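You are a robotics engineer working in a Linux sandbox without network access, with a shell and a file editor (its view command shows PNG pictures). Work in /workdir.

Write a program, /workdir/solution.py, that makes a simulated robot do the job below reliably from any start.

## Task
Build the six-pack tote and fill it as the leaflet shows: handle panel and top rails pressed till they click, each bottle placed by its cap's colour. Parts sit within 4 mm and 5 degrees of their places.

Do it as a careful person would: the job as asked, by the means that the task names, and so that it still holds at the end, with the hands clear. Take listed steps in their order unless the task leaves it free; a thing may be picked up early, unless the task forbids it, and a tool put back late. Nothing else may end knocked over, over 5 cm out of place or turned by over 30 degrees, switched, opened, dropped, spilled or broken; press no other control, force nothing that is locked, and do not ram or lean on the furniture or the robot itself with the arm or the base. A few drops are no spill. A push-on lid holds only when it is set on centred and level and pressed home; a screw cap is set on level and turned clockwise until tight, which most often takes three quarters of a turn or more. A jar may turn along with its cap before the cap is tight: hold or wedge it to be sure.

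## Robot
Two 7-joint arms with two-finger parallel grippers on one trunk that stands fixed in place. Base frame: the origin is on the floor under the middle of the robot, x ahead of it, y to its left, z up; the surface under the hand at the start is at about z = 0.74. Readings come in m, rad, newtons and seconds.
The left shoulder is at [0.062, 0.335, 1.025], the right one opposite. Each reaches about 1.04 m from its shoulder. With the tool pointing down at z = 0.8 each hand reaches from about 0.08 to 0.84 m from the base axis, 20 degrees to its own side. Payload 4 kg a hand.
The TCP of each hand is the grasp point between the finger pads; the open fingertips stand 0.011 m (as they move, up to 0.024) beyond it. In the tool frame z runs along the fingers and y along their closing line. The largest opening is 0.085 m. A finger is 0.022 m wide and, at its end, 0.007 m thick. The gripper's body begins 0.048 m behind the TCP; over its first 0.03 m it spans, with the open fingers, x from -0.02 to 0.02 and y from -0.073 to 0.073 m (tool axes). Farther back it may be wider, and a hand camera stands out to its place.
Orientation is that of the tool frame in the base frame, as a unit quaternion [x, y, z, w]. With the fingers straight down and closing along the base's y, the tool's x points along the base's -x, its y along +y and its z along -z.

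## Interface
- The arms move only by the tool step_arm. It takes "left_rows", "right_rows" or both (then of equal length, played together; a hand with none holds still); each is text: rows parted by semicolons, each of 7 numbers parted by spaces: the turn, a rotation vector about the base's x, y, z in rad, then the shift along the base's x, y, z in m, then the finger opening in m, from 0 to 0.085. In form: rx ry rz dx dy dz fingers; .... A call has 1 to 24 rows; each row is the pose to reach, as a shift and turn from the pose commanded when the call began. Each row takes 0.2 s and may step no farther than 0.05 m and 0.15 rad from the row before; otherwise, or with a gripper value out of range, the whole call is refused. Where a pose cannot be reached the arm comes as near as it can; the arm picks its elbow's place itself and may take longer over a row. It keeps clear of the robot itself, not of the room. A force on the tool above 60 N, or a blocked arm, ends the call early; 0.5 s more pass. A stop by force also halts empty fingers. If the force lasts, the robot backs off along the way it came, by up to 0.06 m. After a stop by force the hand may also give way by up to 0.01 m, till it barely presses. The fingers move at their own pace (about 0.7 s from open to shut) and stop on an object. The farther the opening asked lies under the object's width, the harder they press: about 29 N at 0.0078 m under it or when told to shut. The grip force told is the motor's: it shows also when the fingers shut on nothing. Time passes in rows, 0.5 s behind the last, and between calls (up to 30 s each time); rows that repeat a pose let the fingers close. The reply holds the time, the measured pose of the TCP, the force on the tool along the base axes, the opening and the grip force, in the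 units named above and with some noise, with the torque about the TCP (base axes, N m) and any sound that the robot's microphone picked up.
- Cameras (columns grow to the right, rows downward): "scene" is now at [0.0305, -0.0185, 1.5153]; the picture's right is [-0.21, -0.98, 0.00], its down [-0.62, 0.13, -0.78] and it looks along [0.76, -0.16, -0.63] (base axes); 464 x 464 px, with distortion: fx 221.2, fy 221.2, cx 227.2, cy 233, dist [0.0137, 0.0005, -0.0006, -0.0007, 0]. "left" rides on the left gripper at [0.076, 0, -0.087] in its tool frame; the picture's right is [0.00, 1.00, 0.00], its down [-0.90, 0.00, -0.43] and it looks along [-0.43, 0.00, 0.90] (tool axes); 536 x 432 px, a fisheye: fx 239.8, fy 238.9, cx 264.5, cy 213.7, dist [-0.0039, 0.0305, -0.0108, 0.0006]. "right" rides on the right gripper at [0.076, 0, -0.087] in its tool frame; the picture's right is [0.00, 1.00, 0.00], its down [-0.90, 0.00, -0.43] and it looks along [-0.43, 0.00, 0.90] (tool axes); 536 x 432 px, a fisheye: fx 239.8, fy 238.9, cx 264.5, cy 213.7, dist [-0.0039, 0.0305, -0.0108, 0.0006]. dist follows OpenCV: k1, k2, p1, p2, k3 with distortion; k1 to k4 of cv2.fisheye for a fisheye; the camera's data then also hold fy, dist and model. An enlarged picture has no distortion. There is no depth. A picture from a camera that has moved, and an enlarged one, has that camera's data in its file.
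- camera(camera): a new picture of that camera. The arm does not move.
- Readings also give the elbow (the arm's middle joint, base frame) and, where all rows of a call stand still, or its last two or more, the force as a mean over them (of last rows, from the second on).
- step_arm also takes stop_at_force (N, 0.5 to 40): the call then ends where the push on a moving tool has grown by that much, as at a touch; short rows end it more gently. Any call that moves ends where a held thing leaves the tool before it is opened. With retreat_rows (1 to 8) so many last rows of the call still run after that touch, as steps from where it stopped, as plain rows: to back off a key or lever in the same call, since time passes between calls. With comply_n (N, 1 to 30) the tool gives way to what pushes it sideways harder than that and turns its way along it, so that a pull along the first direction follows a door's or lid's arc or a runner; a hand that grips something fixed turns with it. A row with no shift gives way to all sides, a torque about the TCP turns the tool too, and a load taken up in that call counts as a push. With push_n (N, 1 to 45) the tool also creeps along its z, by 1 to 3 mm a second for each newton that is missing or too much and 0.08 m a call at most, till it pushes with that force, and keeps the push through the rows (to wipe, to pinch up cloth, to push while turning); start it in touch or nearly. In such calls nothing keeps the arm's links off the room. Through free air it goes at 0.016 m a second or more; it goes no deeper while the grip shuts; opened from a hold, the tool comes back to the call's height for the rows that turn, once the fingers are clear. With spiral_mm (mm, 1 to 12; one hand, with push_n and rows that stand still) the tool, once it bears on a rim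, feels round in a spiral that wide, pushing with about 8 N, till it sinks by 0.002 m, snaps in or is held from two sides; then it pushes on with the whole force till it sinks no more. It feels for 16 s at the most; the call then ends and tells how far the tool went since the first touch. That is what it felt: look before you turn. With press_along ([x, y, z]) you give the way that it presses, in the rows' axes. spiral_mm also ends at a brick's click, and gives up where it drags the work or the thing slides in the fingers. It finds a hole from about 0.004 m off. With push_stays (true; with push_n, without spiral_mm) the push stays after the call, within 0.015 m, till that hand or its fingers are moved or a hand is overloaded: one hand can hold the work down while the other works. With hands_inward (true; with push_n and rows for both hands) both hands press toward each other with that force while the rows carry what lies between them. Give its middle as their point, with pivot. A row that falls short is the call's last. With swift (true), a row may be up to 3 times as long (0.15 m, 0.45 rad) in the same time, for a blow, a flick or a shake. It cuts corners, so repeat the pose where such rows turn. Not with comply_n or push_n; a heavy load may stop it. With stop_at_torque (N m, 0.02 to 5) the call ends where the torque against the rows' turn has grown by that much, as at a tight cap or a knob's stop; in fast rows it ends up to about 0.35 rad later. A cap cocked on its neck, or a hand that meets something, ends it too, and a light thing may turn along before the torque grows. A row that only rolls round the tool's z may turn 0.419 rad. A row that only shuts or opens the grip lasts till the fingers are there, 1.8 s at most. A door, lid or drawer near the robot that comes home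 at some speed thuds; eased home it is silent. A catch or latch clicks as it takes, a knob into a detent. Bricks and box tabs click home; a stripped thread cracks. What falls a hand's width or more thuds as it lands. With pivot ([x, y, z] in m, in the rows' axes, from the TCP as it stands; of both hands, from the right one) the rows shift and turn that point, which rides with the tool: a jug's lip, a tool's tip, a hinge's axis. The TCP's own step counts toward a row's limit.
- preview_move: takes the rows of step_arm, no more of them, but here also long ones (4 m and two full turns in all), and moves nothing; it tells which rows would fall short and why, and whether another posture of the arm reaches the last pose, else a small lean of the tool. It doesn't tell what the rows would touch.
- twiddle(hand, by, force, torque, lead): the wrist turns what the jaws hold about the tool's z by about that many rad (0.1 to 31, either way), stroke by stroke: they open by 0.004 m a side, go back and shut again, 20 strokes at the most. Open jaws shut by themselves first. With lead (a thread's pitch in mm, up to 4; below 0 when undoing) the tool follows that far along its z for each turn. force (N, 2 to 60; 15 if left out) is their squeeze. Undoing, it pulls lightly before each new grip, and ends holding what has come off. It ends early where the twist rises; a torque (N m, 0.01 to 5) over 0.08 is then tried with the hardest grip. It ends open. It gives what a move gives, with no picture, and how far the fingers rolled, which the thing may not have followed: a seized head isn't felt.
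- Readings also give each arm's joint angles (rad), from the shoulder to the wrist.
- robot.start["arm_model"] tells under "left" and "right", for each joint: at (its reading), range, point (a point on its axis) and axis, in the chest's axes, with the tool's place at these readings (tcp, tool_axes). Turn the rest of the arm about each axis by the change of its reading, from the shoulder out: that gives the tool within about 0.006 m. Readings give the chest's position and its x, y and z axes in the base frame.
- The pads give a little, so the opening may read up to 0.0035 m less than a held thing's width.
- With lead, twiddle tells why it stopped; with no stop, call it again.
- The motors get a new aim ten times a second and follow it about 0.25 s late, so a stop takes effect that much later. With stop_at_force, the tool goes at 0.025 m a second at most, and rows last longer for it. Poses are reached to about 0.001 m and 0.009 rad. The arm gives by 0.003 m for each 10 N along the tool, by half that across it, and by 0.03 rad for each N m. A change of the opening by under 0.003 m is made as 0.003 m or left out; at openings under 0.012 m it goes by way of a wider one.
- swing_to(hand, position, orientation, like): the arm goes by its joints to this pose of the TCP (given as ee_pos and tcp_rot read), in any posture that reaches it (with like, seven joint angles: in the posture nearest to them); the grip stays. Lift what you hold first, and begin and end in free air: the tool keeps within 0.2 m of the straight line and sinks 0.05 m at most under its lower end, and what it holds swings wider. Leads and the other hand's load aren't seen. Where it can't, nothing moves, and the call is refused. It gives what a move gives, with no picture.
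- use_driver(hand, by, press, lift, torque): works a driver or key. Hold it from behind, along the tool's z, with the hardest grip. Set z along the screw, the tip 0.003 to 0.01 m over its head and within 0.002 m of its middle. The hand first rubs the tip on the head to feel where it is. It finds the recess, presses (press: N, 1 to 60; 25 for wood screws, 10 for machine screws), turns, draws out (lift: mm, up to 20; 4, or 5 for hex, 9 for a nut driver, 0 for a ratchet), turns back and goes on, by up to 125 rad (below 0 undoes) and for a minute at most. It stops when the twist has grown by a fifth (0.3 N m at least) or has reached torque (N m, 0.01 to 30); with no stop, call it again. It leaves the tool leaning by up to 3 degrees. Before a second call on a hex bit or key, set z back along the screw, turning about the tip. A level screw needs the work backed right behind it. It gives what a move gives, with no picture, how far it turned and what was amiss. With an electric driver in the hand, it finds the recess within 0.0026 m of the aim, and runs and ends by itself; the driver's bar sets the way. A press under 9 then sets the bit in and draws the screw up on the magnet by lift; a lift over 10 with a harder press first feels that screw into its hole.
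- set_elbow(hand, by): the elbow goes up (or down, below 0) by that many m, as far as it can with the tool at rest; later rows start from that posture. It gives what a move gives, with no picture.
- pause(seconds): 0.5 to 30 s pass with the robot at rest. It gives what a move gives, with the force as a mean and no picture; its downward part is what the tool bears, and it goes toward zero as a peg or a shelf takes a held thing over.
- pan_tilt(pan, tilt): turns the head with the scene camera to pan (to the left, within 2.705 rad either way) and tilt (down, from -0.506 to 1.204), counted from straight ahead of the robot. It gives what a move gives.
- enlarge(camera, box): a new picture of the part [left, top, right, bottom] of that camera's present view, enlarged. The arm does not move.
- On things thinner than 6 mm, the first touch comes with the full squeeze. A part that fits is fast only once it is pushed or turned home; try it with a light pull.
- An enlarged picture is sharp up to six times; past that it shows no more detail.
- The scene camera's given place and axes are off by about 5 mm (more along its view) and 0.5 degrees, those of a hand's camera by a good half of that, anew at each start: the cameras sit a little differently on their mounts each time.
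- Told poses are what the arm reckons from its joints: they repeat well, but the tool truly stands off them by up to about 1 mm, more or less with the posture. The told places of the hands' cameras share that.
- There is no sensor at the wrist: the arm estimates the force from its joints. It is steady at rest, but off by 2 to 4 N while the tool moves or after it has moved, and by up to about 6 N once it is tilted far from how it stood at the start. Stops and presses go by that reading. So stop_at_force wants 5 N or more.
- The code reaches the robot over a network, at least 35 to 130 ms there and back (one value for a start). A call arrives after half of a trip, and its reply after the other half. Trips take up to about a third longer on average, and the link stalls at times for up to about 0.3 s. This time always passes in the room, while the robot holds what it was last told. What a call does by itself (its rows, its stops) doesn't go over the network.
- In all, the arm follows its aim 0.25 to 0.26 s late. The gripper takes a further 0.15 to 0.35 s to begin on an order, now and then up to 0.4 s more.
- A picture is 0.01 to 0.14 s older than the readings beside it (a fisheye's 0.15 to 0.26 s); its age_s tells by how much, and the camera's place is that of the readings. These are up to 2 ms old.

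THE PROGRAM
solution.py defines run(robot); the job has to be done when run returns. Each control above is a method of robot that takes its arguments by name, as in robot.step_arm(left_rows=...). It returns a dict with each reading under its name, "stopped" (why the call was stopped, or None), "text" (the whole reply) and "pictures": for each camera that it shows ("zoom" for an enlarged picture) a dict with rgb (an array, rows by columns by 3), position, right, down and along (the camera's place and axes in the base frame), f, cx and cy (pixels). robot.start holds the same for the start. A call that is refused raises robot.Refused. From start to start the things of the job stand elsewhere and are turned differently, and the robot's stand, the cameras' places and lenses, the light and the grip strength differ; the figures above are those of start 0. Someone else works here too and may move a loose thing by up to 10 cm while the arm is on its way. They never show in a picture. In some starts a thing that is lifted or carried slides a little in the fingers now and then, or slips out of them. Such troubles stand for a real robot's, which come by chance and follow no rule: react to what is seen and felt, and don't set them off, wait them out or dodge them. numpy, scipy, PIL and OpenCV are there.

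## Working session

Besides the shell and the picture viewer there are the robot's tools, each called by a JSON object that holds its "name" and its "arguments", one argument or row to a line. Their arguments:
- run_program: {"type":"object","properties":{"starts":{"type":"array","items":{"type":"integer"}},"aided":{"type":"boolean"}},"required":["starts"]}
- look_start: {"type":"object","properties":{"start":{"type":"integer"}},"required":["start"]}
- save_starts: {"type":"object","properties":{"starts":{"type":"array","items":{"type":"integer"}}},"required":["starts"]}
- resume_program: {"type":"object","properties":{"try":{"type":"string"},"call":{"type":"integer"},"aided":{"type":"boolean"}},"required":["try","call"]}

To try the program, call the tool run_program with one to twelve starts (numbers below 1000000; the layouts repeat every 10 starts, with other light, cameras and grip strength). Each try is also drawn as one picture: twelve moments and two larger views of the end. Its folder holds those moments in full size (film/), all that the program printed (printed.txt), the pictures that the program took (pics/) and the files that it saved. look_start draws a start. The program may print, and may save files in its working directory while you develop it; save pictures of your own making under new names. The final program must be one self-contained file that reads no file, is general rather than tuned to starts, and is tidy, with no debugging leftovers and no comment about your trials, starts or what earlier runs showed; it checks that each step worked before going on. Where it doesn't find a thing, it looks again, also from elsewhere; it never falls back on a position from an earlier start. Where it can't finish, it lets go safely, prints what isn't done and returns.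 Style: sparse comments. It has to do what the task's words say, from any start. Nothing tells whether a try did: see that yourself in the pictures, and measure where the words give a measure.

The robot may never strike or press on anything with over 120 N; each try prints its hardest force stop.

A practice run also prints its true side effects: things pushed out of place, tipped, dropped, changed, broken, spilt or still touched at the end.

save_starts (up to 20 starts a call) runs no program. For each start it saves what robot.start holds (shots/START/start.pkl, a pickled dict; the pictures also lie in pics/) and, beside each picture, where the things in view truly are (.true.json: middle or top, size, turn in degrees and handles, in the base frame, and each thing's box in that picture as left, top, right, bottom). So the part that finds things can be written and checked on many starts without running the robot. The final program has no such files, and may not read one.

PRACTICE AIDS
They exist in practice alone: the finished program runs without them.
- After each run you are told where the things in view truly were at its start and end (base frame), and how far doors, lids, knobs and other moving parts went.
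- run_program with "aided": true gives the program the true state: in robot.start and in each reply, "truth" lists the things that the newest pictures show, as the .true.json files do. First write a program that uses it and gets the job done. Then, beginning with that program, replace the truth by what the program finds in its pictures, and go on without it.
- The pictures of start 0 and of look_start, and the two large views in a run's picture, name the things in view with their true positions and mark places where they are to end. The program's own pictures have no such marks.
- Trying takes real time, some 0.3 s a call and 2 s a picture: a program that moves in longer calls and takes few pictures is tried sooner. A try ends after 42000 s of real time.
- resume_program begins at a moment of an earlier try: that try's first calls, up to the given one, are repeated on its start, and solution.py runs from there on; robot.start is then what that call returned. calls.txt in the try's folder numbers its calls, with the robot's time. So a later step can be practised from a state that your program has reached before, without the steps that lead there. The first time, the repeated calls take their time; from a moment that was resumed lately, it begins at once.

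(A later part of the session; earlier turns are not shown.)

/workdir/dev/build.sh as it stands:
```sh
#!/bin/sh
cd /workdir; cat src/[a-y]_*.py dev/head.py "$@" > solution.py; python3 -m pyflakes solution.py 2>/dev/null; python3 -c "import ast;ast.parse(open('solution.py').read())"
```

```bash
cd /workdir; ls; wc -l src/*.py dev/*.py; cat dev/b.sh; cat /tmp/ed.py
```

```text
dev
pics
runs
shots
solution.py
src
src_v19
start0
   117 src/a_geom.py
   299 src/b_shapes.py
   324 src/c_vision.py
   110 src/c_x_fallen.py
   179 src/d_arm.py
    62 src/e_eyes.py
   299 src/f_plan.py
   374 src/g_bench.py
   874 src/h_job.py
    13 dev/b1.py
    23 dev/b2.py
    25 dev/b3.py
    21 dev/b4.py
    14 dev/b5.py
    43 dev/base0.py
    32 dev/ex1.py
    51 dev/ex2.py
    85 dev/ex3.py
    28 dev/ex4.py
    23 dev/ex5.py
    20 dev/ex6.py
     4 dev/ex7.py
     8 dev/f.py
    54 dev/head.py
    30 dev/inj.py
    25 dev/kin0.py
    43 dev/m1.py
    51 dev/m2.py
    23 dev/meas.py
    15 dev/mont.py
    32 dev/off.py
     9 dev/q.py
    24 dev/r1.py
    22 dev/r2.py
    20 dev/r3.py
    13 dev/r4.py
    35 dev/rep.py
    25 dev/t1.py
    14 dev/t2.py
    47 dev/top.py
  3510 total
#!/bin/sh
# b.sh RESUME LAST [extra files]
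cd /workdir; R="$1"; L="$2"; shift; shift
sed "1s|.*|RESUME, LAST = $R, $L|" dev/m1.py > /tmp/m1x.py; dev/build.sh /tmp/m1x.py "$@"
def sub(f,a,b):
    f='/workdir/src/'+f; s=open(f).read(); assert s.count(a)==1,(f,a,s.count(a)); open(f,'w').write(s.replace(a,b))
def cut(f,a,z,b):
    f='/workdir/src/'+f; s=open(f).read(); assert s.count(a)==1,(f,a,s.count(a)); i=s.index(a); j=s.index(z,i+1) if z else len(s); open(f,'w').write(s[:i]+b+s[j:])
```

```bash
cd /workdir; cat src/a_geom.py src/b_shapes.py
```

```text
"""Builds the six-pack tote shown on the leaflet and fills it with the six bottles."""
import math
from collections import namedtuple
from contextlib import suppress
from functools import cache, cached_property
from heapq import heappop, heappush, merge
from itertools import chain, count, islice, product

import cv2
import numpy as np
from numpy.linalg import inv
from scipy.optimize import least_squares
from scipy.spatial import ConvexHull
from scipy.spatial.transform import Rotation

MM = 0.001
DEG = np.pi / 180
UP = np.array([0.0, 0.0, 1.0])
HANDS = ("left", "right")


class Trouble(Exception):
    """A step did not work out."""


class Dropped(Trouble):
    def __init__(self, arm):
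        super().__init__(f"the {arm.load.name} has slipped out of the fingers")
        self.arm = arm


# ---------------------------------------------------------------- poses

def pose(p=(0, 0, 0), R=None):
    T = np.eye(4)
    T[:3, 3] = p
    if R is not None:
        T[:3, :3] = R
    return T


def about(axis, angle):
    c, s = math.cos(angle), math.sin(angle)
    return np.array((((1, 0, 0), (0, c, -s), (0, s, c)), ((c, 0, s), (0, 1, 0), (-s, 0, c)), ((c, -s, 0), (s, c, 0), (0, 0, 1)))[axis])


def turn(axis, degrees):
    return about("xyz".index(axis), degrees * DEG)


def flat(x, y, z, yaw=0.0):
    return pose((x, y, z), turn("z", yaw))


def apply(T, points):
    return np.asarray(points) @ T[:3, :3].T + T[:3, 3]


def shifted(T, by):
    return pose(T[:3, 3] + by, T[:3, :3])


def tilted(T, point, degrees, axis="y"):
    """T turned about one of its own points."""
    return T @ pose(point, turn(axis, degrees)) @ pose(-np.asarray(point))


def levelled(T, point):
    """T turned about one of its own points till its y stands upright."""
    turning = Rotation.align_vectors([UP], [T[:3, 1] * math.copysign(1, T[2, 1])])[0].as_matrix()
    return pose(apply(T, point), turning @ T[:3, :3]) @ pose(-point)


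def nudged(T, d):
    """T shifted by d[:3] and turned by d[3:] about its origin, in its own axes."""
    return T @ pose(d[:3], Rotation.from_rotvec(d[3:]).as_matrix())


def offset(A, B):
    """The nudge that takes A to B."""
    D = inv(A) @ B
    return np.r_[D[:3, 3], Rotation.from_matrix(D[:3, :3]).as_rotvec()]


def apart(A, B):
    """Distance in mm and angle in degrees between two poses."""
    d = offset(A, B)
    return np.linalg.norm(d[:3]) / MM, np.linalg.norm(d[3:]) / DEG


def between(A, B, s):
    rot = Rotation.from_matrix(B[:3, :3] @ A[:3, :3].T).as_rotvec()
    return pose(A[:3, 3] + s * (B[:3, 3] - A[:3, 3]), Rotation.from_rotvec(s * rot).as_matrix() @ A[:3, :3])


def yaw_of(T):
    return np.arctan2(T[1, 0], T[0, 0]) / DEG


def wrap(degrees, period=360):
    return (degrees + period / 2) % period - period / 2


def unit(v):
    return v / (np.linalg.norm(v, axis=-1, keepdims=True) + 1e-12)


def pointing(heading, lean, roll=0.0):
    """Tool axes with the fingers leaning from straight down toward heading, camera on top."""
    return turn("z", heading) @ turn("y", -lean) @ np.diag([1.0, -1.0, -1.0]) @ turn("z", roll)


def spread(x, y, z, rx, ry, rz):
    """Standard deviations of a pose, given in mm and degrees."""
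    return np.array([x * MM, y * MM, z * MM, rx * DEG, ry * DEG, rz * DEG])


# ---------------------------------------------------------------- shapes (drawn in mm)

class Shape:
    """Convex solids for hiding and bumping, and the edges that a camera sees."""

    def __init__(self, colour=None):
        self.colour = colour
        self.solids, self.corners, self.edges = [], [], []
        self.profile = None

    def solid(self, points):
        points = np.array(points, float) * MM
        planes = ConvexHull(points).equations
        self.solids.append(planes[np.unique(planes.round(5), axis=0, return_index=True)[1]])
        self.corners.append(points)
        return self

    def block(self, xs, ys, zs):
        return self.solid([(x, y, z) for x in xs for y in ys for z in zs])

    def slab(self, outline, half):
        return self.solid([(x, y, z) for x, z in outline for y in (-half, half)])

    def edge(self, a, b, normal, other):
        self.edges.append([np.array(a) * MM, np.array(b) * MM, normal, other])

    def prism(self, outline, ends, axis, faces=(True, True), sides=True):
        """Edges of an anticlockwise outline drawn out along y (axis 1) or z (axis 2)."""
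        def lift(p, w):
            return np.insert(np.array(p, float), axis, w)

        outline = np.array(outline, float)
        steps = np.roll(outline, -1, 0) - outline
        normals = unit(np.c_[steps[:, 1], -steps[:, 0]])
        for i, (a, step, n) in enumerate(zip(outline, steps, normals)):
            for w, sign, wanted in zip(ends, (-1, 1), faces):
                if wanted and np.linalg.norm(step) > 3:
                    self.edge(lift(a, w), lift(a + step, w), lift(n, 0), lift((0, 0), sign))
            if sides and n @ normals[i - 1] < 0.8:
                self.edge(lift(a, ends[0]), lift(a, ends[1]), lift(n, 0), lift(normals[i - 1], 0))
        return self

    def slot(self, x, y, half_x, half_y, z):
        return self.prism(rectangle(half_x, half_y, x, y)[::-1], (z, z), 2, (False, True), False)

    @cached_property
    def hull(self):
        return np.vstack(self.corners)

    @cached_property
    def box(self):
        return np.array(list(product(*zip(self.hull.min(0), self.hull.max(0)))))

    @cached_property
    def ball(self):
        middle = (self.hull.min(0) + self.hull.max(0)) / 2
        return middle, np.linalg.norm(self.hull - middle, axis=1).max()

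    def holds(self, points):
        return np.any([(points @ planes[:, :3].T + planes[:, 3] < 0).all(1) for planes in self.solids], 0)

    @cached_property
    def wires(self):
        """Points along the edges of the solids."""
        points = []
        for corners, planes in zip(self.corners, self.solids):
            on = (np.abs(corners @ planes[:, :3].T + planes[:, 3]) < 1e-5).astype(int)
            for i, j in zip(*np.nonzero(np.triu(on @ on.T >= 2, 1))):
                count = int(np.linalg.norm(corners[i] - corners[j]) / (12 * MM)) + 2
                points.append(np.linspace(corners[i], corners[j], count))
        return np.unique(np.vstack(points).round(5), axis=0)

    @cached_property
    def skin(self):
        """Points spread over the surface, and their outward normals, each as long as the area it stands for."""
        low, size = self.hull.min(0), np.ptp(self.hull, axis=0)
        counts = np.ceil(size / np.sqrt(size @ np.roll(size, 1) / 100)).astype(int)
        cells = low + size * (np.array(list(np.ndindex(*counts))) + 0.5) / counts
        points, normals = [], []
        for axis, way in product(range(3), (-1, 1)):
            out, layer = way * np.eye(3)[axis], cells[cells[:, axis] == cells[0, axis]]
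            eye = self.ball[0] + 1000 * out
            share = cast(eye, layer, [(self, np.eye(4))])[0]
            on = np.isfinite(share)
            points += list(eye + share[on, None] * (layer[on] - eye))
            normals += [out * np.prod(np.delete(size / counts, axis))] * on.sum()
        return np.array(points), np.array(normals)

    @cached_property
    def flips(self):
        """The half turns after which the shape looks the same, and those after which it does not."""
        middle, found = self.ball[0], ([np.eye(4)], [])
        for axis in "xyz":
            T = pose(middle, turn(axis, 180)) @ pose(-middle)
            found[int(np.linalg.norm(apply(T, self.hull)[:, None] - self.hull, axis=2).min(1).max() > MM)].append(T)
        return found

    @property
    def unlike(self):
        """One of each of the ways round that are easily mistaken for one another."""
        _, thickness, height = np.ptp(self.hull, axis=0)
        on_its_side = [tilted(np.eye(4), self.ball[0], 90, "x")] * int(height < 2 * thickness)
        return [np.eye(4)] + self.flips[1][:4 // len(self.flips[0]) - 1] + on_its_side


def rectangle(half_x, half_y, x=0, y=0):
    return [(x - half_x, y - half_y), (x + half_x, y - half_y), (x + half_x, y + half_y), (x - half_x, y + half_y)]


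def mirrored(right_half):
    return list(right_half) + [(-x, z) for x, z in reversed(right_half)]


TONGUE, WALL, SLAT_HEIGHT, RAIL_HEIGHT, FLOOR_HEIGHT = 11.5, 96, 32, 12, 16
END_AT, DIVIDER_AT, SLAT_AT, TENON_AT = 108, 35, 71, 36
BOTTLE_HEIGHT = 228


def floor_shape():
    s = Shape("wood").block((-84, 84), (-124, 124), (-FLOOR_HEIGHT, 0))
    s.prism(rectangle(84, 124), (-FLOOR_HEIGHT, 0), 2).slot(0, 0, 4.5, 22.7, 0)
    for side in (-1, 1):
        s.slot(0, side * END_AT, 60.8, 6.5, 0).slot(0, side * DIVIDER_AT, 50.7, 3.5, 0)
    return s


def end_shape():
    s = Shape("wood").block((-82, 82), (-6, 6), (0, WALL)).block((-60, 60), (-6, 6), (-TONGUE, 0))
    section = [(-82, -6), (82, -6), (82, 6)]
    for x, half in ((SLAT_AT, 3.5), (0, 4.5), (-SLAT_AT, 3.5)):
        section += [(x + half, 6), (x + half, 0), (x - half, 0), (x - half, 6)]
    s.prism(section + [(-82, 6)], (0, WALL), 2, (False, True))
    for x, side in ((-71, -1), (71, 1)):
        s.edge((x - 11, -6, 0), (x + 11, -6, 0), (0, -1, 0), (0, 0, -1))
        s.block((side * TENON_AT - 10, side * TENON_AT + 10), (-6, 0), (WALL, WALL + 9))
        s.prism(rectangle(10, 3, side * TENON_AT, -3), (WALL, WALL + 9), 2, (False, True))
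    return s.prism(rectangle(60, 6), (1.5 - TONGUE, 0), 2, (True, False))


def divider_shape():
    s = Shape("wood").block((-67.5, 67.5), (-3, 3), (0, 35)).block((-50, 50), (-3, 3), (-TONGUE, 0))
    for side in (-1, 1):
        s.slab([(side * x, z) for x, z in ((4.5, 35), (67.5, 35), (67.5, 66), (63.5, 70), (7.5, 70), (4.5, 66))], 3)
    half = [(50, 1.2 - TONGUE), (50, 0), (67.5, 0), (67.5, 66), (63.5, 70), (7.5, 70), (4.5, 66), (4.5, 35)]
    return s.prism(mirrored(half), (-3, 3), 1)


def handle_shape():
    s = Shape("green").block((-22, 22), (-4, 4), (-TONGUE, 0)).block((-107.5, 107.5), (-4, 4), (35.5, 95))
    s.block((-31.5, 31.5), (-4, 4), (0, 36)).slab(mirrored([(90, 95), (62.5, 158)]), 4)
    s.slab(mirrored([(59.5, 184), (58, 195), (48, 205)]), 4)
    for side in (-1, 1):
        s.block((side * 38.5, side * 107.5), (-4, 4), (0, 36))
        s.slab([(side * x, z) for x, z in ((43, 158), (62, 158), (59.5, 184), (43, 184))], 4)
    half = [(22, 0.7 - TONGUE), (22, 0), (28.5, 0), (31.5, 4), (31.5, 35.5), (38.5, 35.5), (38.5, 4), (41.5, 0),
            (107.5, 0), (107.5, 95), (90, 95), (62, 159), (58, 195), (48, 205)]
    s.prism(mirrored(half), (-4, 4), 1)
    for z, facing in ((158, 1), (184, -1)):
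        for y in (-4, 4):
            s.edge((-30, y, z), (30, y, z), (0, 0, facing), (0, np.sign(y), 0))
    return s


def bar_shape(colour, half_x, half_y, height):
    s = Shape(colour).block((-half_x, half_x), (-half_y, half_y), (0, height))
    return s.prism(rectangle(half_x, half_y), (0, height), 2)


def rail_shape():
    s = bar_shape("green", 82, 9, RAIL_HEIGHT)
    for side in (-1, 1):
        s.slot(side * TENON_AT, 0, 10.6, 3.6, RAIL_HEIGHT)
    return s


def round_shape(colour, profile):
    s = Shape(colour)
    s.profile = np.array(profile) * MM
    for ends in zip(profile[:-1], profile[1:]):
        s.solid([(r * np.cos(a), r * np.sin(a), z) for r, z in ends for a in np.arange(12) * np.pi / 6])
    return s


@cache
def bottle_pieces(colour):
    """Foot, label, shoulder, neck label, neck and cap."""
    bands = [(None, [(30.3, 0), (30.3, 30)]), (colour, [(30.5, 30), (30.5, 110)]),
             ("glass", [(30.3, 110), (30.3, 122), (15, 175)]), (colour, [(15.3, 175), (14, 200)]),
             ("glass", [(13.7, 200), (12.7, 222)]), ("cap", [(16, 222), (13.5, BOTTLE_HEIGHT)])]
    return [(round_shape(*band), np.eye(4)) for band in bands]


def bottle_shape(colour):
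    """A bottle in one piece, whose skin counts only where it is coloured."""
    s = round_shape(colour, [(30.4, 0), (30.4, 122), (15, 175), (13.5, BOTTLE_HEIGHT)])
    points, normals = s.skin
    s.skin = points, normals * (np.digitize(points[:, 2:] / MM, (30, 110, 175, 200, 222)) % 2)
    return s


FLOOR, END, DIVIDER, HANDLE = floor_shape(), end_shape(), divider_shape(), handle_shape()
PLAIN_SLAT, NAME_SLAT = bar_shape("wood", 107.5, 3, SLAT_HEIGHT), bar_shape("green", 107.5, 3, SLAT_HEIGHT)
RAIL = rail_shape()
LEANING = pose(R=turn("y", 31) @ turn("z", 90))
LEAFLET = [(bar_shape("paper", 210, 2, 297), LEANING)]
LEAFLET_FOOT = [(bar_shape("paper", 210, 2, 50), LEANING), (Shape("table").block((-35, 0), (-210, 210), (-1, 0)), np.eye(4))]
PANEL_RACK, SLAT_RACK = bar_shape("rack", 80, 95, 18), bar_shape("rack", 60, 100, 16)


def fingertip(opening):
    """How far the fingers reach past the TCP, in mm as the opening."""
    return np.sqrt(57.5 ** 2 - (opening / 2 - 5.5) ** 2) - 33


@cache
def gripper_shape(opening):
    """The hand in its tool frame at this opening in mm."""
    half, tip = opening / 2, fingertip(opening)
    elbow, elbow_z = 61.5 + 0.63 * half - 0.0075 * half ** 2, -66 - 0.4 * half
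    s = Shape()
    for side in (-1, 1):
        def piece(x, outline):
            s.solid([(sx * x, side * y, z) for y, z in outline for sx in (-1, 1)])

        piece(11, rectangle(3.5, 19, half + 3.5, tip - 19))
        piece(8, rectangle(6.3, 17, half + 6.3, tip - 23))
        piece(14, [(half + 2, tip - 38), (half + 13, tip - 38), (half + 31, tip - 44), (half + 34, tip - 50),
                   (half + 2, tip - 53)])
        piece(19, [(half + 2, tip - 41), (half + 14, tip - 41), (20, -80), (7, -80)])
        piece(16, [(half + 22, tip - 50), (half + 34, tip - 46), (elbow, elbow_z + 5), (elbow, elbow_z - 4),
                   (elbow - 10, elbow_z - 6)])
        piece(12, [(elbow - 20, elbow_z + 12), (elbow - 8, elbow_z - 6), (35, -90), (25, -75)])
    s.solid([(x, side * y, z) for x in (-20, 20) for side in (-1, 1) for y, z in ((20, -48), (42, -78), (38, -100))])
    ring = np.arange(10) * np.pi / 5
    s.solid([(r * np.cos(a), r * np.sin(a), z) for r, z in ((39, -98), (42, -200), (48, -310)) for a in ring])
    return s.block((-56, -30), (-17, 17), (-122, -82)).block((36, 87), (-46, 46), (-177, -130))


CAMERA = Shape().slab([(66, -94), (90, -82), (103, -105), (78, -118), (38, -128)], 17)


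def hand_at(T, width):
    return [(gripper_shape(int(round(width / MM))), T), (CAMERA, T)]


def cast(eye, points, pieces, grow=0.0):
    """For rays from the eye through the points: at what share of the way each first meets a piece, and which."""
    first, which = np.full(len(points), np.inf), np.full(len(points), -1)
    for i, (shape, T) in enumerate(pieces):
        back = inv(T)
        start = apply(back, eye)
        rays = apply(back, points) - start
        middle, radius = shape.ball
        near = np.flatnonzero(np.linalg.norm(np.cross(unit(rays), middle - start), axis=1) < radius + grow)
        for planes in shape.solids if len(near) else ():
            rate = rays[near] @ planes[:, :3].T
            rate[np.abs(rate) < 1e-12] = 1e-12
            reach = (grow - planes[:, :3] @ start - planes[:, 3]) / rate
            enter = np.where(rate < 0, reach, 0).max(1)
            hit = (enter < np.where(rate > 0, reach, np.inf).min(1)) & (enter < first[near]) & (enter > 0)
            first[near[hit]], which[near[hit]] = enter[hit], i
    return first, which


def hidden(eye, points, pieces, grow):
    return cast(eye, points, pieces, grow)[0] < 1


def boxes(pieces):
    """The lowest and the highest coordinates of each piece."""
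    poses = np.reshape([T for _, T in pieces], (-1, 4, 4))
    corners = np.reshape([shape.box for shape, _ in pieces], (-1, 8, 3)) @ poses[:, :3, :3].transpose(0, 2, 1) + poses[:, None, :3, 3]
    return corners.min(1), corners.max(1)


def gap(moving, standing, most=0.03):
    """About how far two sets of pieces stay apart, up to most."""
    least, (lows, highs) = most, boxes(standing)
    for a, low, high in zip(moving, *boxes(moving)):
        for i in np.flatnonzero(((low < highs + least) & (lows < high + least)).all(1)):
            for (wired, A), (solid, B) in ((a, standing[i]), (standing[i], a)):
                points = apply(inv(B) @ A, wired.wires)
                points = points[((points > solid.box[0] - max(least, 0)) & (points < solid.box[-1] + max(least, 0))).all(1)]
                for planes in solid.solids if len(points) else ():
                    least = min(least, (points @ planes[:, :3].T + planes[:, 3]).max(1).min())
    return least


def leeway(points, way, pieces):
    """How far those points that are clear of a piece can go along a way before one is well inside it."""
    free = np.inf
    for shape, T in pieces:
        for planes in shape.solids:
            heights = apply(inv(T), points) @ planes[:, :3].T + planes[:, 3]
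            rate = planes[:, :3] @ (way @ T[:3, :3]) + 1e-12
            reach = (-2.4 * MM - heights[heights.max(1) > MM]) / rate
            enter, leave = reach[:, rate < 0].max(1), reach[:, rate > 0].min(1)
            free = min(free, enter[(enter > 0) & (enter < leave)].min(initial=np.inf))
    return free
```

```bash
cd /workdir; cat src/d_arm.py src/e_eyes.py src/f_plan.py
```

```text
# ---------------------------------------------------------------- arms

WIDE = 0.085
UPPER_ARM, FOREARM, LONGEST, SHORTEST = 0.421, 0.3145, 0.725, 0.3
OUTWARD = 40
LIMB = Shape().solid([(55 * np.cos(a), 55 * np.sin(a), z) for a in np.arange(6) * np.pi / 3 for z in (-205, 205)])


def limb(a, b):
    """A link of an arm from a to b."""
    along = unit(b - a)
    side = unit(np.cross(along, [0.3, 0.5, 0.81]))
    return LIMB, pose((a + b) / 2, np.array([side, np.cross(along, side), along]).T)


class Arm:
    def __init__(self, robot, name):
        self.robot, self.name = robot, name
        self.side = 1 if name == "left" else -1
        model, chest = robot.start["arm_model"][name], np.array(robot.start["chest position"])
        self.shoulder = np.array(model["point"][1]) + chest
        self.hand_length = np.linalg.norm(np.subtract(model["point"][5], model["tcp"]))
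        self.opening, self.heard = WIDE, []
        self.load = self.hold = self.held_width = None
        self.rest = pose((0.4, 0.6 * self.side, 1.15), pointing(35 * self.side, 20))
        self.read(robot.start)
        self.aim = self.T

    def read(self, reply):
        def get(key):
            return np.array(reply[f"{self.name}_{key}"], float)

        self.T = pose(get("ee_pos"), Rotation.from_quat(get("tcp_rot")).as_matrix())
        self.q, self.force, self.elbow = get("joint angles"), get("ft_force"), get("elbow")
        self.width, self.squeeze = float(get("gripper_width")), float(get("grasp_force"))
        if self.load:
            self.load.T = self.T @ self.hold
        self.heard += [line for line in reply["text"].lower().splitlines() if "sound" in line or "heard" in line]
        return reply

    def wrist(self, T):
        return T[:3, 3] - self.hand_length * T[:3, 2]

    def forearm(self, wrist, swivel):
        """The forearm's axes for a place of the wrist."""
        x, y, z = wrist - self.shoulder
        distance = math.hypot(x, y, z)
        fold = math.acos(max(-1, min(1, (distance ** 2 + FOREARM ** 2 - UPPER_ARM ** 2) / (2 * distance * FOREARM))))
        return about(2, math.atan2(y, x)) @ about(1, -math.asin(z / distance)) @ about(0, -self.side * swivel * DEG) @ about(1, fold)

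    def tool(self, wrist, roll, bend, spin, swivel=0):
        """The tool pose for a place of the wrist and its three angles."""
        R = self.forearm(wrist, swivel) @ about(0, self.side * roll) @ about(1, np.pi / 2 + bend) @ about(2, np.pi + self.side * spin)
        return pose(wrist + self.hand_length * R[:, 2], R)

    def posture(self, T, swivel=0):
        """The wrist's distance, the elbow's place and the joint angles at a tool pose, with the elbow up or swivelled out."""
        wrist, forearm = self.wrist(T) - self.shoulder, self.forearm(self.wrist(T), swivel)
        upper, A = wrist - FOREARM * forearm[:, 0], forearm.T @ T[:3, :3]
        swing, lift = math.atan2(upper[1], upper[0]), math.atan2(math.hypot(*upper[:2]), upper[2])
        hinge = forearm[:, 1] @ about(2, swing) @ about(1, lift)
        return math.hypot(*wrist), self.shoulder + upper, [
            -self.side * swing, lift, self.side * math.atan2(-hinge[0], hinge[1]), math.acos(min(1, upper @ forearm[:, 0] / UPPER_ARM)),
            self.side * math.atan2(A[1, 2], -A[2, 2]), math.acos(max(-1, min(1, A[0, 2]))), -self.side * math.atan2(A[0, 1], A[0, 0])]

    def slack(self, T, swivel=0):
        """How far inside its reach the arm stays at a tool pose, clear of the trunk, its joints' ends and a straight wrist."""
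        distance, _, (*_, roll, bend, spin) = self.posture(T, swivel)
        spare = min(2.4 - abs(roll), bend - 0.3, 1.95 - bend, 2.85 - abs(spin), (160 - abs(self.twist(T))) * DEG)
        x, y, _ = self.wrist(T) * (1, self.side, 1)
        return min(LONGEST - distance, distance - SHORTEST, 0.15 * spare, max(x - 0.18 + 0.2 * min(y + 0.1, 0), y - 0.25))

    def swivel(self, T):
        """How far out the elbow should stand at a tool pose."""
        slack = self.slack(T)
        return OUTWARD if slack < 0.025 and self.slack(T, OUTWARD) > slack + 0.01 else 0

    def pieces(self, T=None):
        """The hand and the arm, where they are or would be at a tool pose."""
        T, elbow = (self.T, self.elbow) if T is None else (T, self.posture(T)[1])
        return hand_at(T, self.width) + [limb(self.shoulder, elbow), limb(elbow, self.wrist(T))]

    def elbow_room(self, T, obstacles, most):
        """How far the forearm stays off the obstacles at a tool pose, up to most."""
        return gap([limb(self.posture(T, self.swivel(T))[1], self.wrist(T))], obstacles, most + 0.015) - 0.015

    def bearing(self, point):
        out = point - self.shoulder
        return math.atan2(out[1], out[0]) / DEG

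    def twist(self, T):
        """How far the hand is turned from heading straight away from the shoulder."""
        return wrap(math.atan2(T[0, 1], -T[1, 1]) / DEG - self.bearing(self.wrist(T)))

    def way(self, A, B, shares):
        """Poses on the line from A to B, turning the way round that the wrist allows."""
        a, b = (self.bearing(self.wrist(T)) + self.twist(T) for T in (A, B))
        A, B = pose(A[:3, 3], turn("z", -a) @ A[:3, :3]), pose(B[:3, 3], turn("z", -b) @ B[:3, :3])
        steps = [(between(A, B, s), a + s * (b - a)) for s in shares]
        return [pose(T[:3, 3], turn("z", heading) @ T[:3, :3]) for T, heading in steps]

    def length(self, A, B):
        """The length of a move, with three radians counted as a metre."""
        steps = self.way(A, B, np.linspace(0, 1, 5))
        return max(apart(A, B)[0] * MM, sum(apart(a, b)[1] for a, b in zip(steps, steps[1:])) * DEG / 3)

    def send(self, poses, **options):
        """One call through these poses; tells why it stopped, if it did."""
        rows = [[*Rotation.from_matrix(T[:3, :3] @ self.aim[:3, :3].T).as_rotvec(), *(T[:3, 3] - self.aim[:3, 3]),
                 self.opening] for T in poses]
        text = "; ".join(" ".join(f"{x:.5f}" for x in row) for row in rows)
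        reply = self.read(self.robot.step_arm(**{self.name + "_rows": text}, **options))
        stopped = reply["stopped"] or ("out of reach" if "out of reach" in reply["text"] else None)
        self.aim = self.T if stopped else poses[-1]
        if self.load and (self.width < self.held_width / 2 or "left the tool" in str(stopped)):
            note("DROP", self.load.name, self.load.T, self.width / MM)
            raise Dropped(self)
        return stopped

    def move(self, *targets, speed=0.04, **options):
        """Goes straight from target to target, easing in and out; speed is in m a row."""
        poses, last = [], self.aim
        for target in targets:
            count = int(self.length(last, target) / speed + 0.999)
            steps = np.r_[0.5, np.ones(count - 1), 0.5] if count * speed > 0.011 and count > (speed < 0.01) else np.ones(max(count, 1))
            poses += self.way(last, target, np.cumsum(steps) / steps.sum())
            last = target
        for part in np.array_split(np.array(poses), (len(poses) + 21) // 22):
            stopped = self.send(part, **options)
            if stopped:
                return stopped

    def raise_elbow(self):
        if np.linalg.norm(self.elbow - self.posture(self.T)[1]) > 0.06 and not self.swivel(self.T):
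            self.read(self.robot.set_elbow(hand=self.name, by=0.3))

    @property
    def arrived(self):
        distance, angle = apart(self.T, self.aim)
        return distance < 4 and angle < 2

    @property
    def resting(self):
        return apart(self.aim, self.rest)[0] < 5

    def resync(self):
        """Takes the pose at rest as the aim, after a call that has shifted it."""
        self.send([self.aim] * 3)
        self.aim = self.T

    @property
    def wound(self):
        return self.q[5] < 0.1 or abs(self.q[2]) > 1.2

    def carry(self, *places, **options):
        """Brings the load through these poses, keeping the present gap between aim and tool."""
        return self.move(*[T @ inv(self.load.T) @ self.aim for T in places], **options)

    def grip(self, opening):
        self.opening = opening
        self.send([self.aim] * 2)
        return self.width

    def seize(self, thing, grasp, width):
        """Closes the fingers on a thing of this width; tells whether they hold it."""
        if abs(self.grip(0) - width) > (6 if thing.round else 3) * MM:
            return False
        hold = inv(self.T) @ thing.T
        self.load, self.held_width = thing, self.width
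        self.hold = pose((0, -apply(hold, grasp[:3, 3])[1], 0)) @ hold
        return True

    def swing(self, T, swivel=0):
        quat = Rotation.from_matrix(T[:3, :3]).as_quat()
        self.read(self.robot.swing_to(hand=self.name, position=T[:3, 3].tolist(), orientation=quat.tolist(),
                                      like=self.posture(T, swivel)[2]))
        self.aim = self.T


# ---------------------------------------------------------------- cameras

class Eyes:
    def __init__(self, robot, arms):
        self.robot, self.arms = robot, arms
        self.lens = {name: View(picture, name) for name, picture in robot.start["pictures"].items()}
        self.riding = {name: inv(arm.T) @ self.lens[name].told for name, arm in arms.items()}
        self.mount = {name: np.zeros(6) for name in self.lens}
        self.white = {name: np.ones(3) for name in self.lens}

    def place(self, camera):
        told = self.arms[camera].T @ self.riding[camera] if camera in self.arms else self.lens[camera].told
        return nudged(told, self.mount[camera])

    def look(self, camera, points=None, margin=0.01):
        """A new picture, enlarged round the points if there are any."""
        lens, box = self.lens[camera], None
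        if points is not None:
            local = apply(inv(self.place(camera)), points)
            pixels = lens.pixels(local)
            pixels = pixels[lens.inside(pixels, -20)]
            if len(pixels) > 1:
                rim = margin * lens.f[0] / np.median(np.linalg.norm(local, axis=1))
                size = np.clip(((np.ptp(pixels, axis=0) + 2 * rim) / lens.size).max(), 1 / 6, 1) * lens.size
                corner = np.clip((pixels.min(0) + pixels.max(0) - size) / 2, 0, lens.size - size)
                if camera == "scene" or size[0] < 0.62 * lens.size[0]:
                    box = [int(x) for x in (*corner, *(corner + size))]
        if box:
            picture = self.robot.enlarge(camera=camera, box=box)["pictures"]["zoom"]
        else:
            picture = self.robot.camera(camera=camera)["pictures"][camera]
            self.lens[camera] = View(picture, camera)
        blockers = [piece for name, arm in self.arms.items() for piece in arm.pieces()
                    if name != camera or piece[0] is not CAMERA]
        return View(picture, camera, self.mount[camera], self.white[camera], blockers)

    def balance(self, view, points):
        """Evens out a camera's brightness and colour cast by the table top under these points."""
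        pixels = view.project(points)
        rgb = view.colours(pixels[view.inside(pixels)])
        rgb = rgb[(rgb[:, 2] > 1.05 * rgb[:, 0]) & (rgb[:, 2] > 40)]
        if len(rgb) > 30:
            gain = np.median(rgb, 0) / (96, 118, 127)
            view.white = self.white[view.camera] = gain.mean() * np.clip(gain / gain.mean(), 0.85, 1.15)

    def calibrate(self, sightings, T):
        """Finds how the cameras sit, and the pose of a body near T, from fits of it in single views."""
        cameras = sorted({view.camera for view, _ in sightings})
        doubt = np.concatenate([spread(30, 30, 0.6, 0.05, 0.05, 5)] + [
            spread(5, 5, 9, 0.6, 0.6, 0.6) if c == "scene" else spread(2, 2, 5, 0.3, 0.3, 0.3) for c in cameras])

        def misses(x):
            nudges = (x * doubt).reshape(-1, 6)
            return np.concatenate([x] + [
                offset(nudged(T, nudges[0]), nudged(view.told, nudges[1 + cameras.index(view.camera)]) @ inv(view.T) @ body.T)
                / np.hypot(body.error, spread(0.4, 0.4, 0.4, 0.1, 0.1, 0.1)) for view, body in sightings])

        nudges = (least_squares(misses, np.zeros(len(doubt)), loss="soft_l1", f_scale=2).x * doubt).reshape(-1, 6)
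        self.mount.update(zip(cameras, nudges[1:]))
        return nudged(T, nudges[0])


# ---------------------------------------------------------------- the things of the job, grasps and routes

class Kind:
    """A sort of part: its thickness, the top edge by which it is taken, and how far above its seat it first meets the tote.

    Spans are places (x, z, axis, width) where the fingers can also close across its edges.
    """

    def __init__(self, name, shape, thickness, top, half_edge, entry, spans=()):
        self.name, self.shape, self.spans = name, shape, spans
        self.thickness, self.top, self.half_edge, self.entry = (x * MM for x in (thickness, top, half_edge, entry))
        self.wide, self.loose = self.thickness + np.array((12, 6) if half_edge else (24, 14)) * MM


def across(places, z, width):
    return [(x, z, 2, width) for x in sorted({*places, *(-x for x in places)})]


SLAT_SPANS = across((0, 25, 50, 75, 95), SLAT_HEIGHT / 2, SLAT_HEIGHT)
END_PANEL = Kind("end panel", END, 12, WALL, 84, TONGUE, [(x, WALL + z, 0, 20) for x in (-TENON_AT, TENON_AT) for z in (12, 14)])
CROSS_DIVIDER = Kind("divider", DIVIDER, 6, 70, 60, TONGUE, across((62.5, 66), 35, 70))
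HANDLE_PANEL = Kind("handle panel", HANDLE, 8, 205, 48, WALL, across((0, 14, 26), 194.5, 21) + [(0, -12.5, 0, 44)])
PLAIN = Kind("plain slat", PLAIN_SLAT, 6, SLAT_HEIGHT, 48, WALL, SLAT_SPANS)
NAMED = Kind("name slat", NAME_SLAT, 6, SLAT_HEIGHT, 48, WALL, SLAT_SPANS)
TOP_RAIL = Kind("top rail", RAIL, 18, RAIL_HEIGHT, 48, 12, across((0, 15, 58, 70), RAIL_HEIGHT / 2, RAIL_HEIGHT))
BOTTLES = {c: Kind(c + "-capped bottle", bottle_shape(c), 29, BOTTLE_HEIGHT, 0, WALL + RAIL_HEIGHT) for c in CAPS}
ROOMY = 8 * MM
Plan = namedtuple("Plan", "cost arm grasp start goal widths")
PAD = np.array(list(product(np.linspace(-9, 9, 5), [0], np.linspace(-12, 22, 9)))) * MM


class Thing(Body):
    """Something on the table; base is the thing that it stands in, and seat its place in the tote.

    A held part is bound for a seat once its grip suits that. Origin and trace are its last pose and picture at rest.
    """

    def __init__(self, name, pieces, T, kind=None, base=None):
        super().__init__(pieces, T)
        self.name, self.kind, self.base = name, kind, base
        self.seat, self.bound, self.origin = None, None, self.T
        self.fallen, self.fitted, self.trace = False, False, ()

    @property
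    def shape(self):
        return self.kind.shape if self.kind else self.pieces[0][0]

    @property
    def away(self):
        """How a hand comes to this thing."""
        return backed if self.fallen else raised

    @property
    def round(self):
        return self.kind in BOTTLES.values()


def part(kind, T, base=None):
    return Thing(kind.name, bottle_pieces(kind.shape.colour) if kind in BOTTLES.values() else kind.shape, T, kind, base)


def together(things, doubt=None):
    """One body made of several, in the frame of the first."""
    back = inv(things[0].T)
    return Body([(shape, back @ T) for thing in things for shape, T in thing.placed()], things[0].T, doubt)


def put(things, T):
    """Moves things as one till the first is at T."""
    change = T @ inv(things[0].T)
    for thing in things:
        thing.T = change @ thing.T


def pieces_of(things):
    return [piece for thing in things for piece in thing.placed()]


@cache
def grasps(kind):
    """Tool poses on a part, in its frame, each with a cost for how poorly it holds."""
    if kind in BOTTLES.values():
        by_neck = [(lean, z, abs(lean - 48) / 60) for lean, z in ((60, 196), (50, 195), (42, 196), (35, 197), (28, 196))]
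        by_cap = [(lean, 214, 1.2) for lean in (10, 25, 40, 50)]
        return [(pose((0, 0, z * MM), pointing(heading, lean)), cost)
                for heading, (lean, z, cost) in product(range(0, 360, 15), by_neck + by_cap)]
    found = []
    for heading, lean, along, depth in product((0, 180), (0, 7, 14, 21, 30, 40, 50), np.linspace(-1, 1, 13) * kind.half_edge,
                                               np.array([10, 14, 18, 26, 34]) * MM):
        tips = (24 * np.cos(lean * DEG) + 11 * np.sin(lean * DEG)) * MM
        T = pose((along, 0, kind.top + tips - depth), pointing(heading, lean))
        hold = kind.shape.holds(apply(T, PAD)).mean()
        if hold > 0.1 and depth < 0.6 * kind.top + 3 * MM and gap(hand_at(T, kind.wide), [(kind.shape, np.eye(4))]) > 3 * MM:
            found.append((T, 1.1 - 2 * min(hold, 0.55) + 6 * abs(along) + lean / 250))
    return found


@cache
def pinches(kind):
    """Tool poses all round a flat part, for when it has fallen, by the width between the fingers."""
    shape, found = kind.shape, {kind.thickness: []}
    middle = shape.skin[0].mean(0)

    def add(width, T, cost, room):
        if gap(hand_at(T, width + 12 * MM), [(shape, np.eye(4))]) > room:
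            found.setdefault(width, []).append((T, cost + 4 * np.linalg.norm(apply(T, (0, 0, 0.015)) - middle)))

    for angle, roll, share, depth in product(range(0, 360, 20), (0, 180), np.linspace(0, 1, 7), (8 * MM, 13 * MM, 24 * MM)):
        R = turn("y", angle) @ pointing(0, 0, roll)
        x, _, z = (shape.wires @ R).T
        aside = x.min() + 8 * MM + share * (np.ptp(x) - 16 * MM)
        T = pose(R @ (aside, 0, z[np.abs(x - aside) < 11 * MM].min(initial=1) + depth - 24 * MM), R)
        hold = shape.holds(apply(T, PAD)).mean()
        if hold > 0.15:
            add(kind.thickness, T, 1.1 - 2 * min(hold, 0.55), 3 * MM)
    for (x, z, axis, width), face, lean, roll in product(kind.spans, (-1, 1), (0, -10, 10, -22, 22, -35, 35), (0, 180)):
        closing, inward = np.eye(3)[axis], face * np.eye(3)[1]
        R = np.array([np.cross(closing, inward), closing, inward]).T @ turn("y", lean) @ turn("z", roll)
        tip = np.array([x, 0, z]) * MM + inward * (kind.thickness / 2 - (1.4 + 11 * abs(np.sin(lean * DEG))) * MM)
        area = min(shape.holds(apply(pose(tip, R), np.array(list(product(range(-10, 11), [side * (width / 2 - 1.5)], np.arange(-12, 0) + 0.5))) * MM)).sum()
                   for side in (-1, 1))
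        if area > 22:
            add(width * MM, backed(pose(tip, R), fingertip(width) * MM), 0.3 + 25 / area + abs(lean) / 100, 0.5 * MM)
    return found


def backed(T, distance):
    return shifted(T, -distance * T[:3, 2])


def raised(T, distance):
    return shifted(T, distance * UP)


class Stage:
    """The poses, each with a cost, that a thing may have at one end of a move, and what stands round them.

    The hand comes and goes as away tells. Without swivels, the arm's reach is not asked.
    """

    def __init__(self, poses, obstacles, widths, rise, swivels=(0,), away=raised, least=1.2 * MM):
        self.poses, self.obstacles, self.widths, self.rise, self.swivels = poses, obstacles, widths, rise, swivels
        self.away, self.least, self.known = away, least, {}

    def reachable(self, arm, grasp):
        if not self.swivels:
            yield from self.poses
        for (T, cost), swivel in product(self.poses, self.swivels):
            slack = arm.slack(T @ grasp, swivel)
            slack = min(slack, arm.slack(self.away(T @ grasp, self.rise), swivel)) if slack > 0 else 0
            if slack > 0:
                cost += swivel / 100
                beyond = max(-arm.side * (T[1, 3] + 0.1) - 0.1, 0)
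                yield T, cost + 1.5 * max(1 - slack / 0.04, 0) ** 2 + abs(arm.twist(T @ grasp)) / 300 + 4 * beyond

    def room(self, T, grasp):
        key = id(T), id(grasp)
            room = ROOMY
            for width, distance in zip(self.widths + self.widths[:1] * 2, (0, 0, 0.02, 0.045)):
                room = gap(hand_at(self.away(T @ grasp, distance), width), self.obstacles, room) if room > 0 else room
            self.known[key] = room, T, grasp
        return self.known[key][0]


def anywhere(obstacles=(), widths=(0,), least=0):
    """A stage in the thing's own frame."""
    return Stage([(np.eye(4), 0)], obstacles, list(widths), 0, (), backed, least)


def plans(arms, holds, first, last):
    """Arms, grasps, starts and goals for a move, the cheapest first."""
    tick, stages = count(), (last, first)
    heap = sorted((cost, next(tick), 0, arm, grasp, ()) for arm, (grasp, cost) in product(arms, holds))
    budget = len(first.known) + len(last.known) + 1200
    while heap and len(first.known) + len(last.known) < budget:
        cost, _, done, arm, grasp, poses = heappop(heap)
        if done == 4:
            yield Plan(cost, arm, grasp, *poses[::-1], first.widths)
        elif done < 2:
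            for T, extra in stages[done].reachable(arm, grasp):
                heappush(heap, (cost + extra, next(tick), done + 1, arm, grasp, poses + (T,)))
        else:
            room = stages[done - 2].room(poses[done - 2], grasp)
            if stages[done - 2].swivels and room > 0:
                room = arm.elbow_room(poses[done - 2] @ grasp, stages[done - 2].obstacles, room)
            if room > stages[done - 2].least:
                heappush(heap, (cost + 2 * (1 - room / ROOMY) ** 2 - 0.55, next(tick), done + 1, arm, grasp, poses))


def route(arm, goal, obstacles):
    """Poses by which an arm gets to a goal with room for its hand and its load, which stays low; None if there is no way."""
    plenty, tier = (0.016, 0.012) if arm.load else (0.02, 0.04)

    def room(T):
        load = arm.load.placed(T @ arm.hold) if arm.load else []
        return arm.elbow_room(T, obstacles, gap(hand_at(T, max(arm.opening, arm.width)) + load, obstacles, plenty))

    def spare(stops, floor):
        least = plenty
        legs = [arm.way(A, B, np.linspace(0, 1, int(arm.length(A, B) / 0.02) + 2)[1:]) for A, B in zip(stops, stops[1:])]
        poses = [T for leg in legs for T in leg]
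        if min(slack(T) for T in poses) < reach:
            return -1
        for i in np.random.default_rng(0).permutation(len(poses)):
            T = poses[i]
            allowed = min(tight + 0.1 * np.linalg.norm((T - end)[:2, 3]) for tight, end in ends)
            least = min(least, room(T) + max(plenty - allowed, 0))
            if least <= floor:
                break
        return least

    def over(T, height, pull):
        T = pose((*T[:2, 3], max(height, T[2, 3])), T[:3, :3])
        for _ in range(15):
            if arm.posture(T)[0] < LONGEST - 0.005:
                break
            T = shifted(T, 0.01 * pull)
        return T

    def slack(T):
        return max(arm.slack(T, swivel) for swivel in swivels)

    def hug(stops):
        """The same way, with its rise put off for as long as that saves height."""
        ground, A, B = stops[:3]
        poses, best, most = arm.way(A, B, np.linspace(0, 1, int(arm.length(A, B) / 0.015) + 2)), [A], 0.08
        for drop in np.arange((A - ground)[2, 3], 0.025, -tier):
            lower = [raised(T, -drop) for T in poses]
            free = next((i for i, T in enumerate(lower) if room(T) < 0.85 * plenty or slack(T) < reach), len(poses)) - 1
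            if free * drop > most:
                best, most = [lower[0], lower[free], poses[free]], free * drop
        return [ground] + best + stops[2:]

    def by_joints():
        """Ways on which the wrist's joints turn evenly, for where a straight one would leave their range."""
        rng = np.random.default_rng(0)
        for lift in np.linspace(0, 0.3, 60):
            swivel = max(swivels)
            a, b = (np.r_[arm.wrist(T), arm.posture(T, swivel)[2][4:]] for T in (start, goal))
            a, b, c, d = a, *(q + np.r_[lift * (UP - rng.random() * unit(q[:3] - arm.shoulder)), 0, 0, 0] for q in (a, b)), b
            middle = (b + c) / 2 + lift * rng.normal(size=6) * (0.3, 0.3, 0.1, 1, 1, 1)
            steps = [q for p, r in zip((a, b, middle, c), (b, middle, c, d))
                     for q in np.linspace(p, r, int(np.abs(r - p) @ (5, 5, 5, 1.5, 1.5, 0.7)) + 2)[1:]]
            yield [arm.tool(q[:3], *q[3:], swivel) for q in steps[:-1]] + [goal]

    def tidy(stops):
        return [B for A, B in zip([start] + stops, stops) if B is goal or max(apart(A, B)) > 1]

    start = arm.aim
    swivels = {0, arm.swivel(start), arm.swivel(goal)}
    reach = min(0, slack(start), slack(goal)) - 4 * MM
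    ends = [(room(T), T) for T in (start, goal)]
    low = min(start[2, 3], goal[2, 3])
    ways = [[goal]]
    for height, pull in product(low + np.arange(0, 0.45, tier), (0, -30 * arm.side, 30 * arm.side)):
        A, B = (over(T, height, turn("z", pull) @ (-1, 0, 0)) for T in (start, goal))
        middle = arm.way(A, B, [0.5])[0]
        ways += [[A, B, goal], [A, over(shifted(middle, (-0.08, 0, 0)), height, -np.eye(3)[0]), B, goal]][:1 + (pull == 0)]
    best, most = None, 0.002
    for stops in ways:
        least = spare([start] + tidy(stops), most)
        if least > most:
            best, most = stops, least
            if least > 0.85 * plenty:
                break
    if not best:
        return next((tidy(stops) for stops in by_joints() if spare([start] + tidy(stops), 0.6 * plenty) > 0.6 * plenty), None)
    if arm.load and len(best) > 2:
        lower = hug(hug([start] + best)[::-1])[::-1][1:]
        if spare([start] + tidy(lower), 0.9 * most) > 0.9 * most:
            best = lower
    return tidy(best)


def midair(holds, load, obstacles, level):
    """A cost and a pose for a part in the air at which two arms, each given with its grasp, reach it; None if there is none."""
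    middle = np.mean([grasp[:3, 3] for _, grasp in holds], 0)

    def at(R, place):
        return pose(place, R) @ pose(-middle)

    def ease(T):
        return min(arm.slack(backed(T @ grasp, distance)) for arm, grasp in holds for distance in (0, 0.07))

    turns = Rotation.random(3000, random_state=0).as_matrix()
    for _, grasp in holds:
        tilts = (turns @ grasp[:3, :3])[:, 2]
        turns = turns[(tilts[:, 2] < -0.05) & (np.abs(tilts[:, 1]) < 0.85)]
    turns = sorted(turns, key=lambda R: -ease(at(R, (0.6, 0, level + 0.2))))[:12]
    options = [(3 * height - 25 * min(ease(T), 0.045) + 3 * abs(x - 0.66), T)
               for R, x, y, height in product(turns, (0.54, 0.6, 0.66, 0.72), (-0.2, -0.1, 0, 0.1), (0.12, 0.18, 0.24, 0.3))
               for T in [at(R, (x, y, level + height))] if ease(T) > 0.01]
    for cost, T in sorted(options, key=lambda option: option[0])[:150]:
        a, b = (arm.pieces(T @ grasp) for arm, grasp in holds)
        if gap(a + b + load.placed(T), obstacles) > 0.025 and min(gap(a[2:], b), gap(a, b[2:])) > 0.01:
            return cost + 1, T
```

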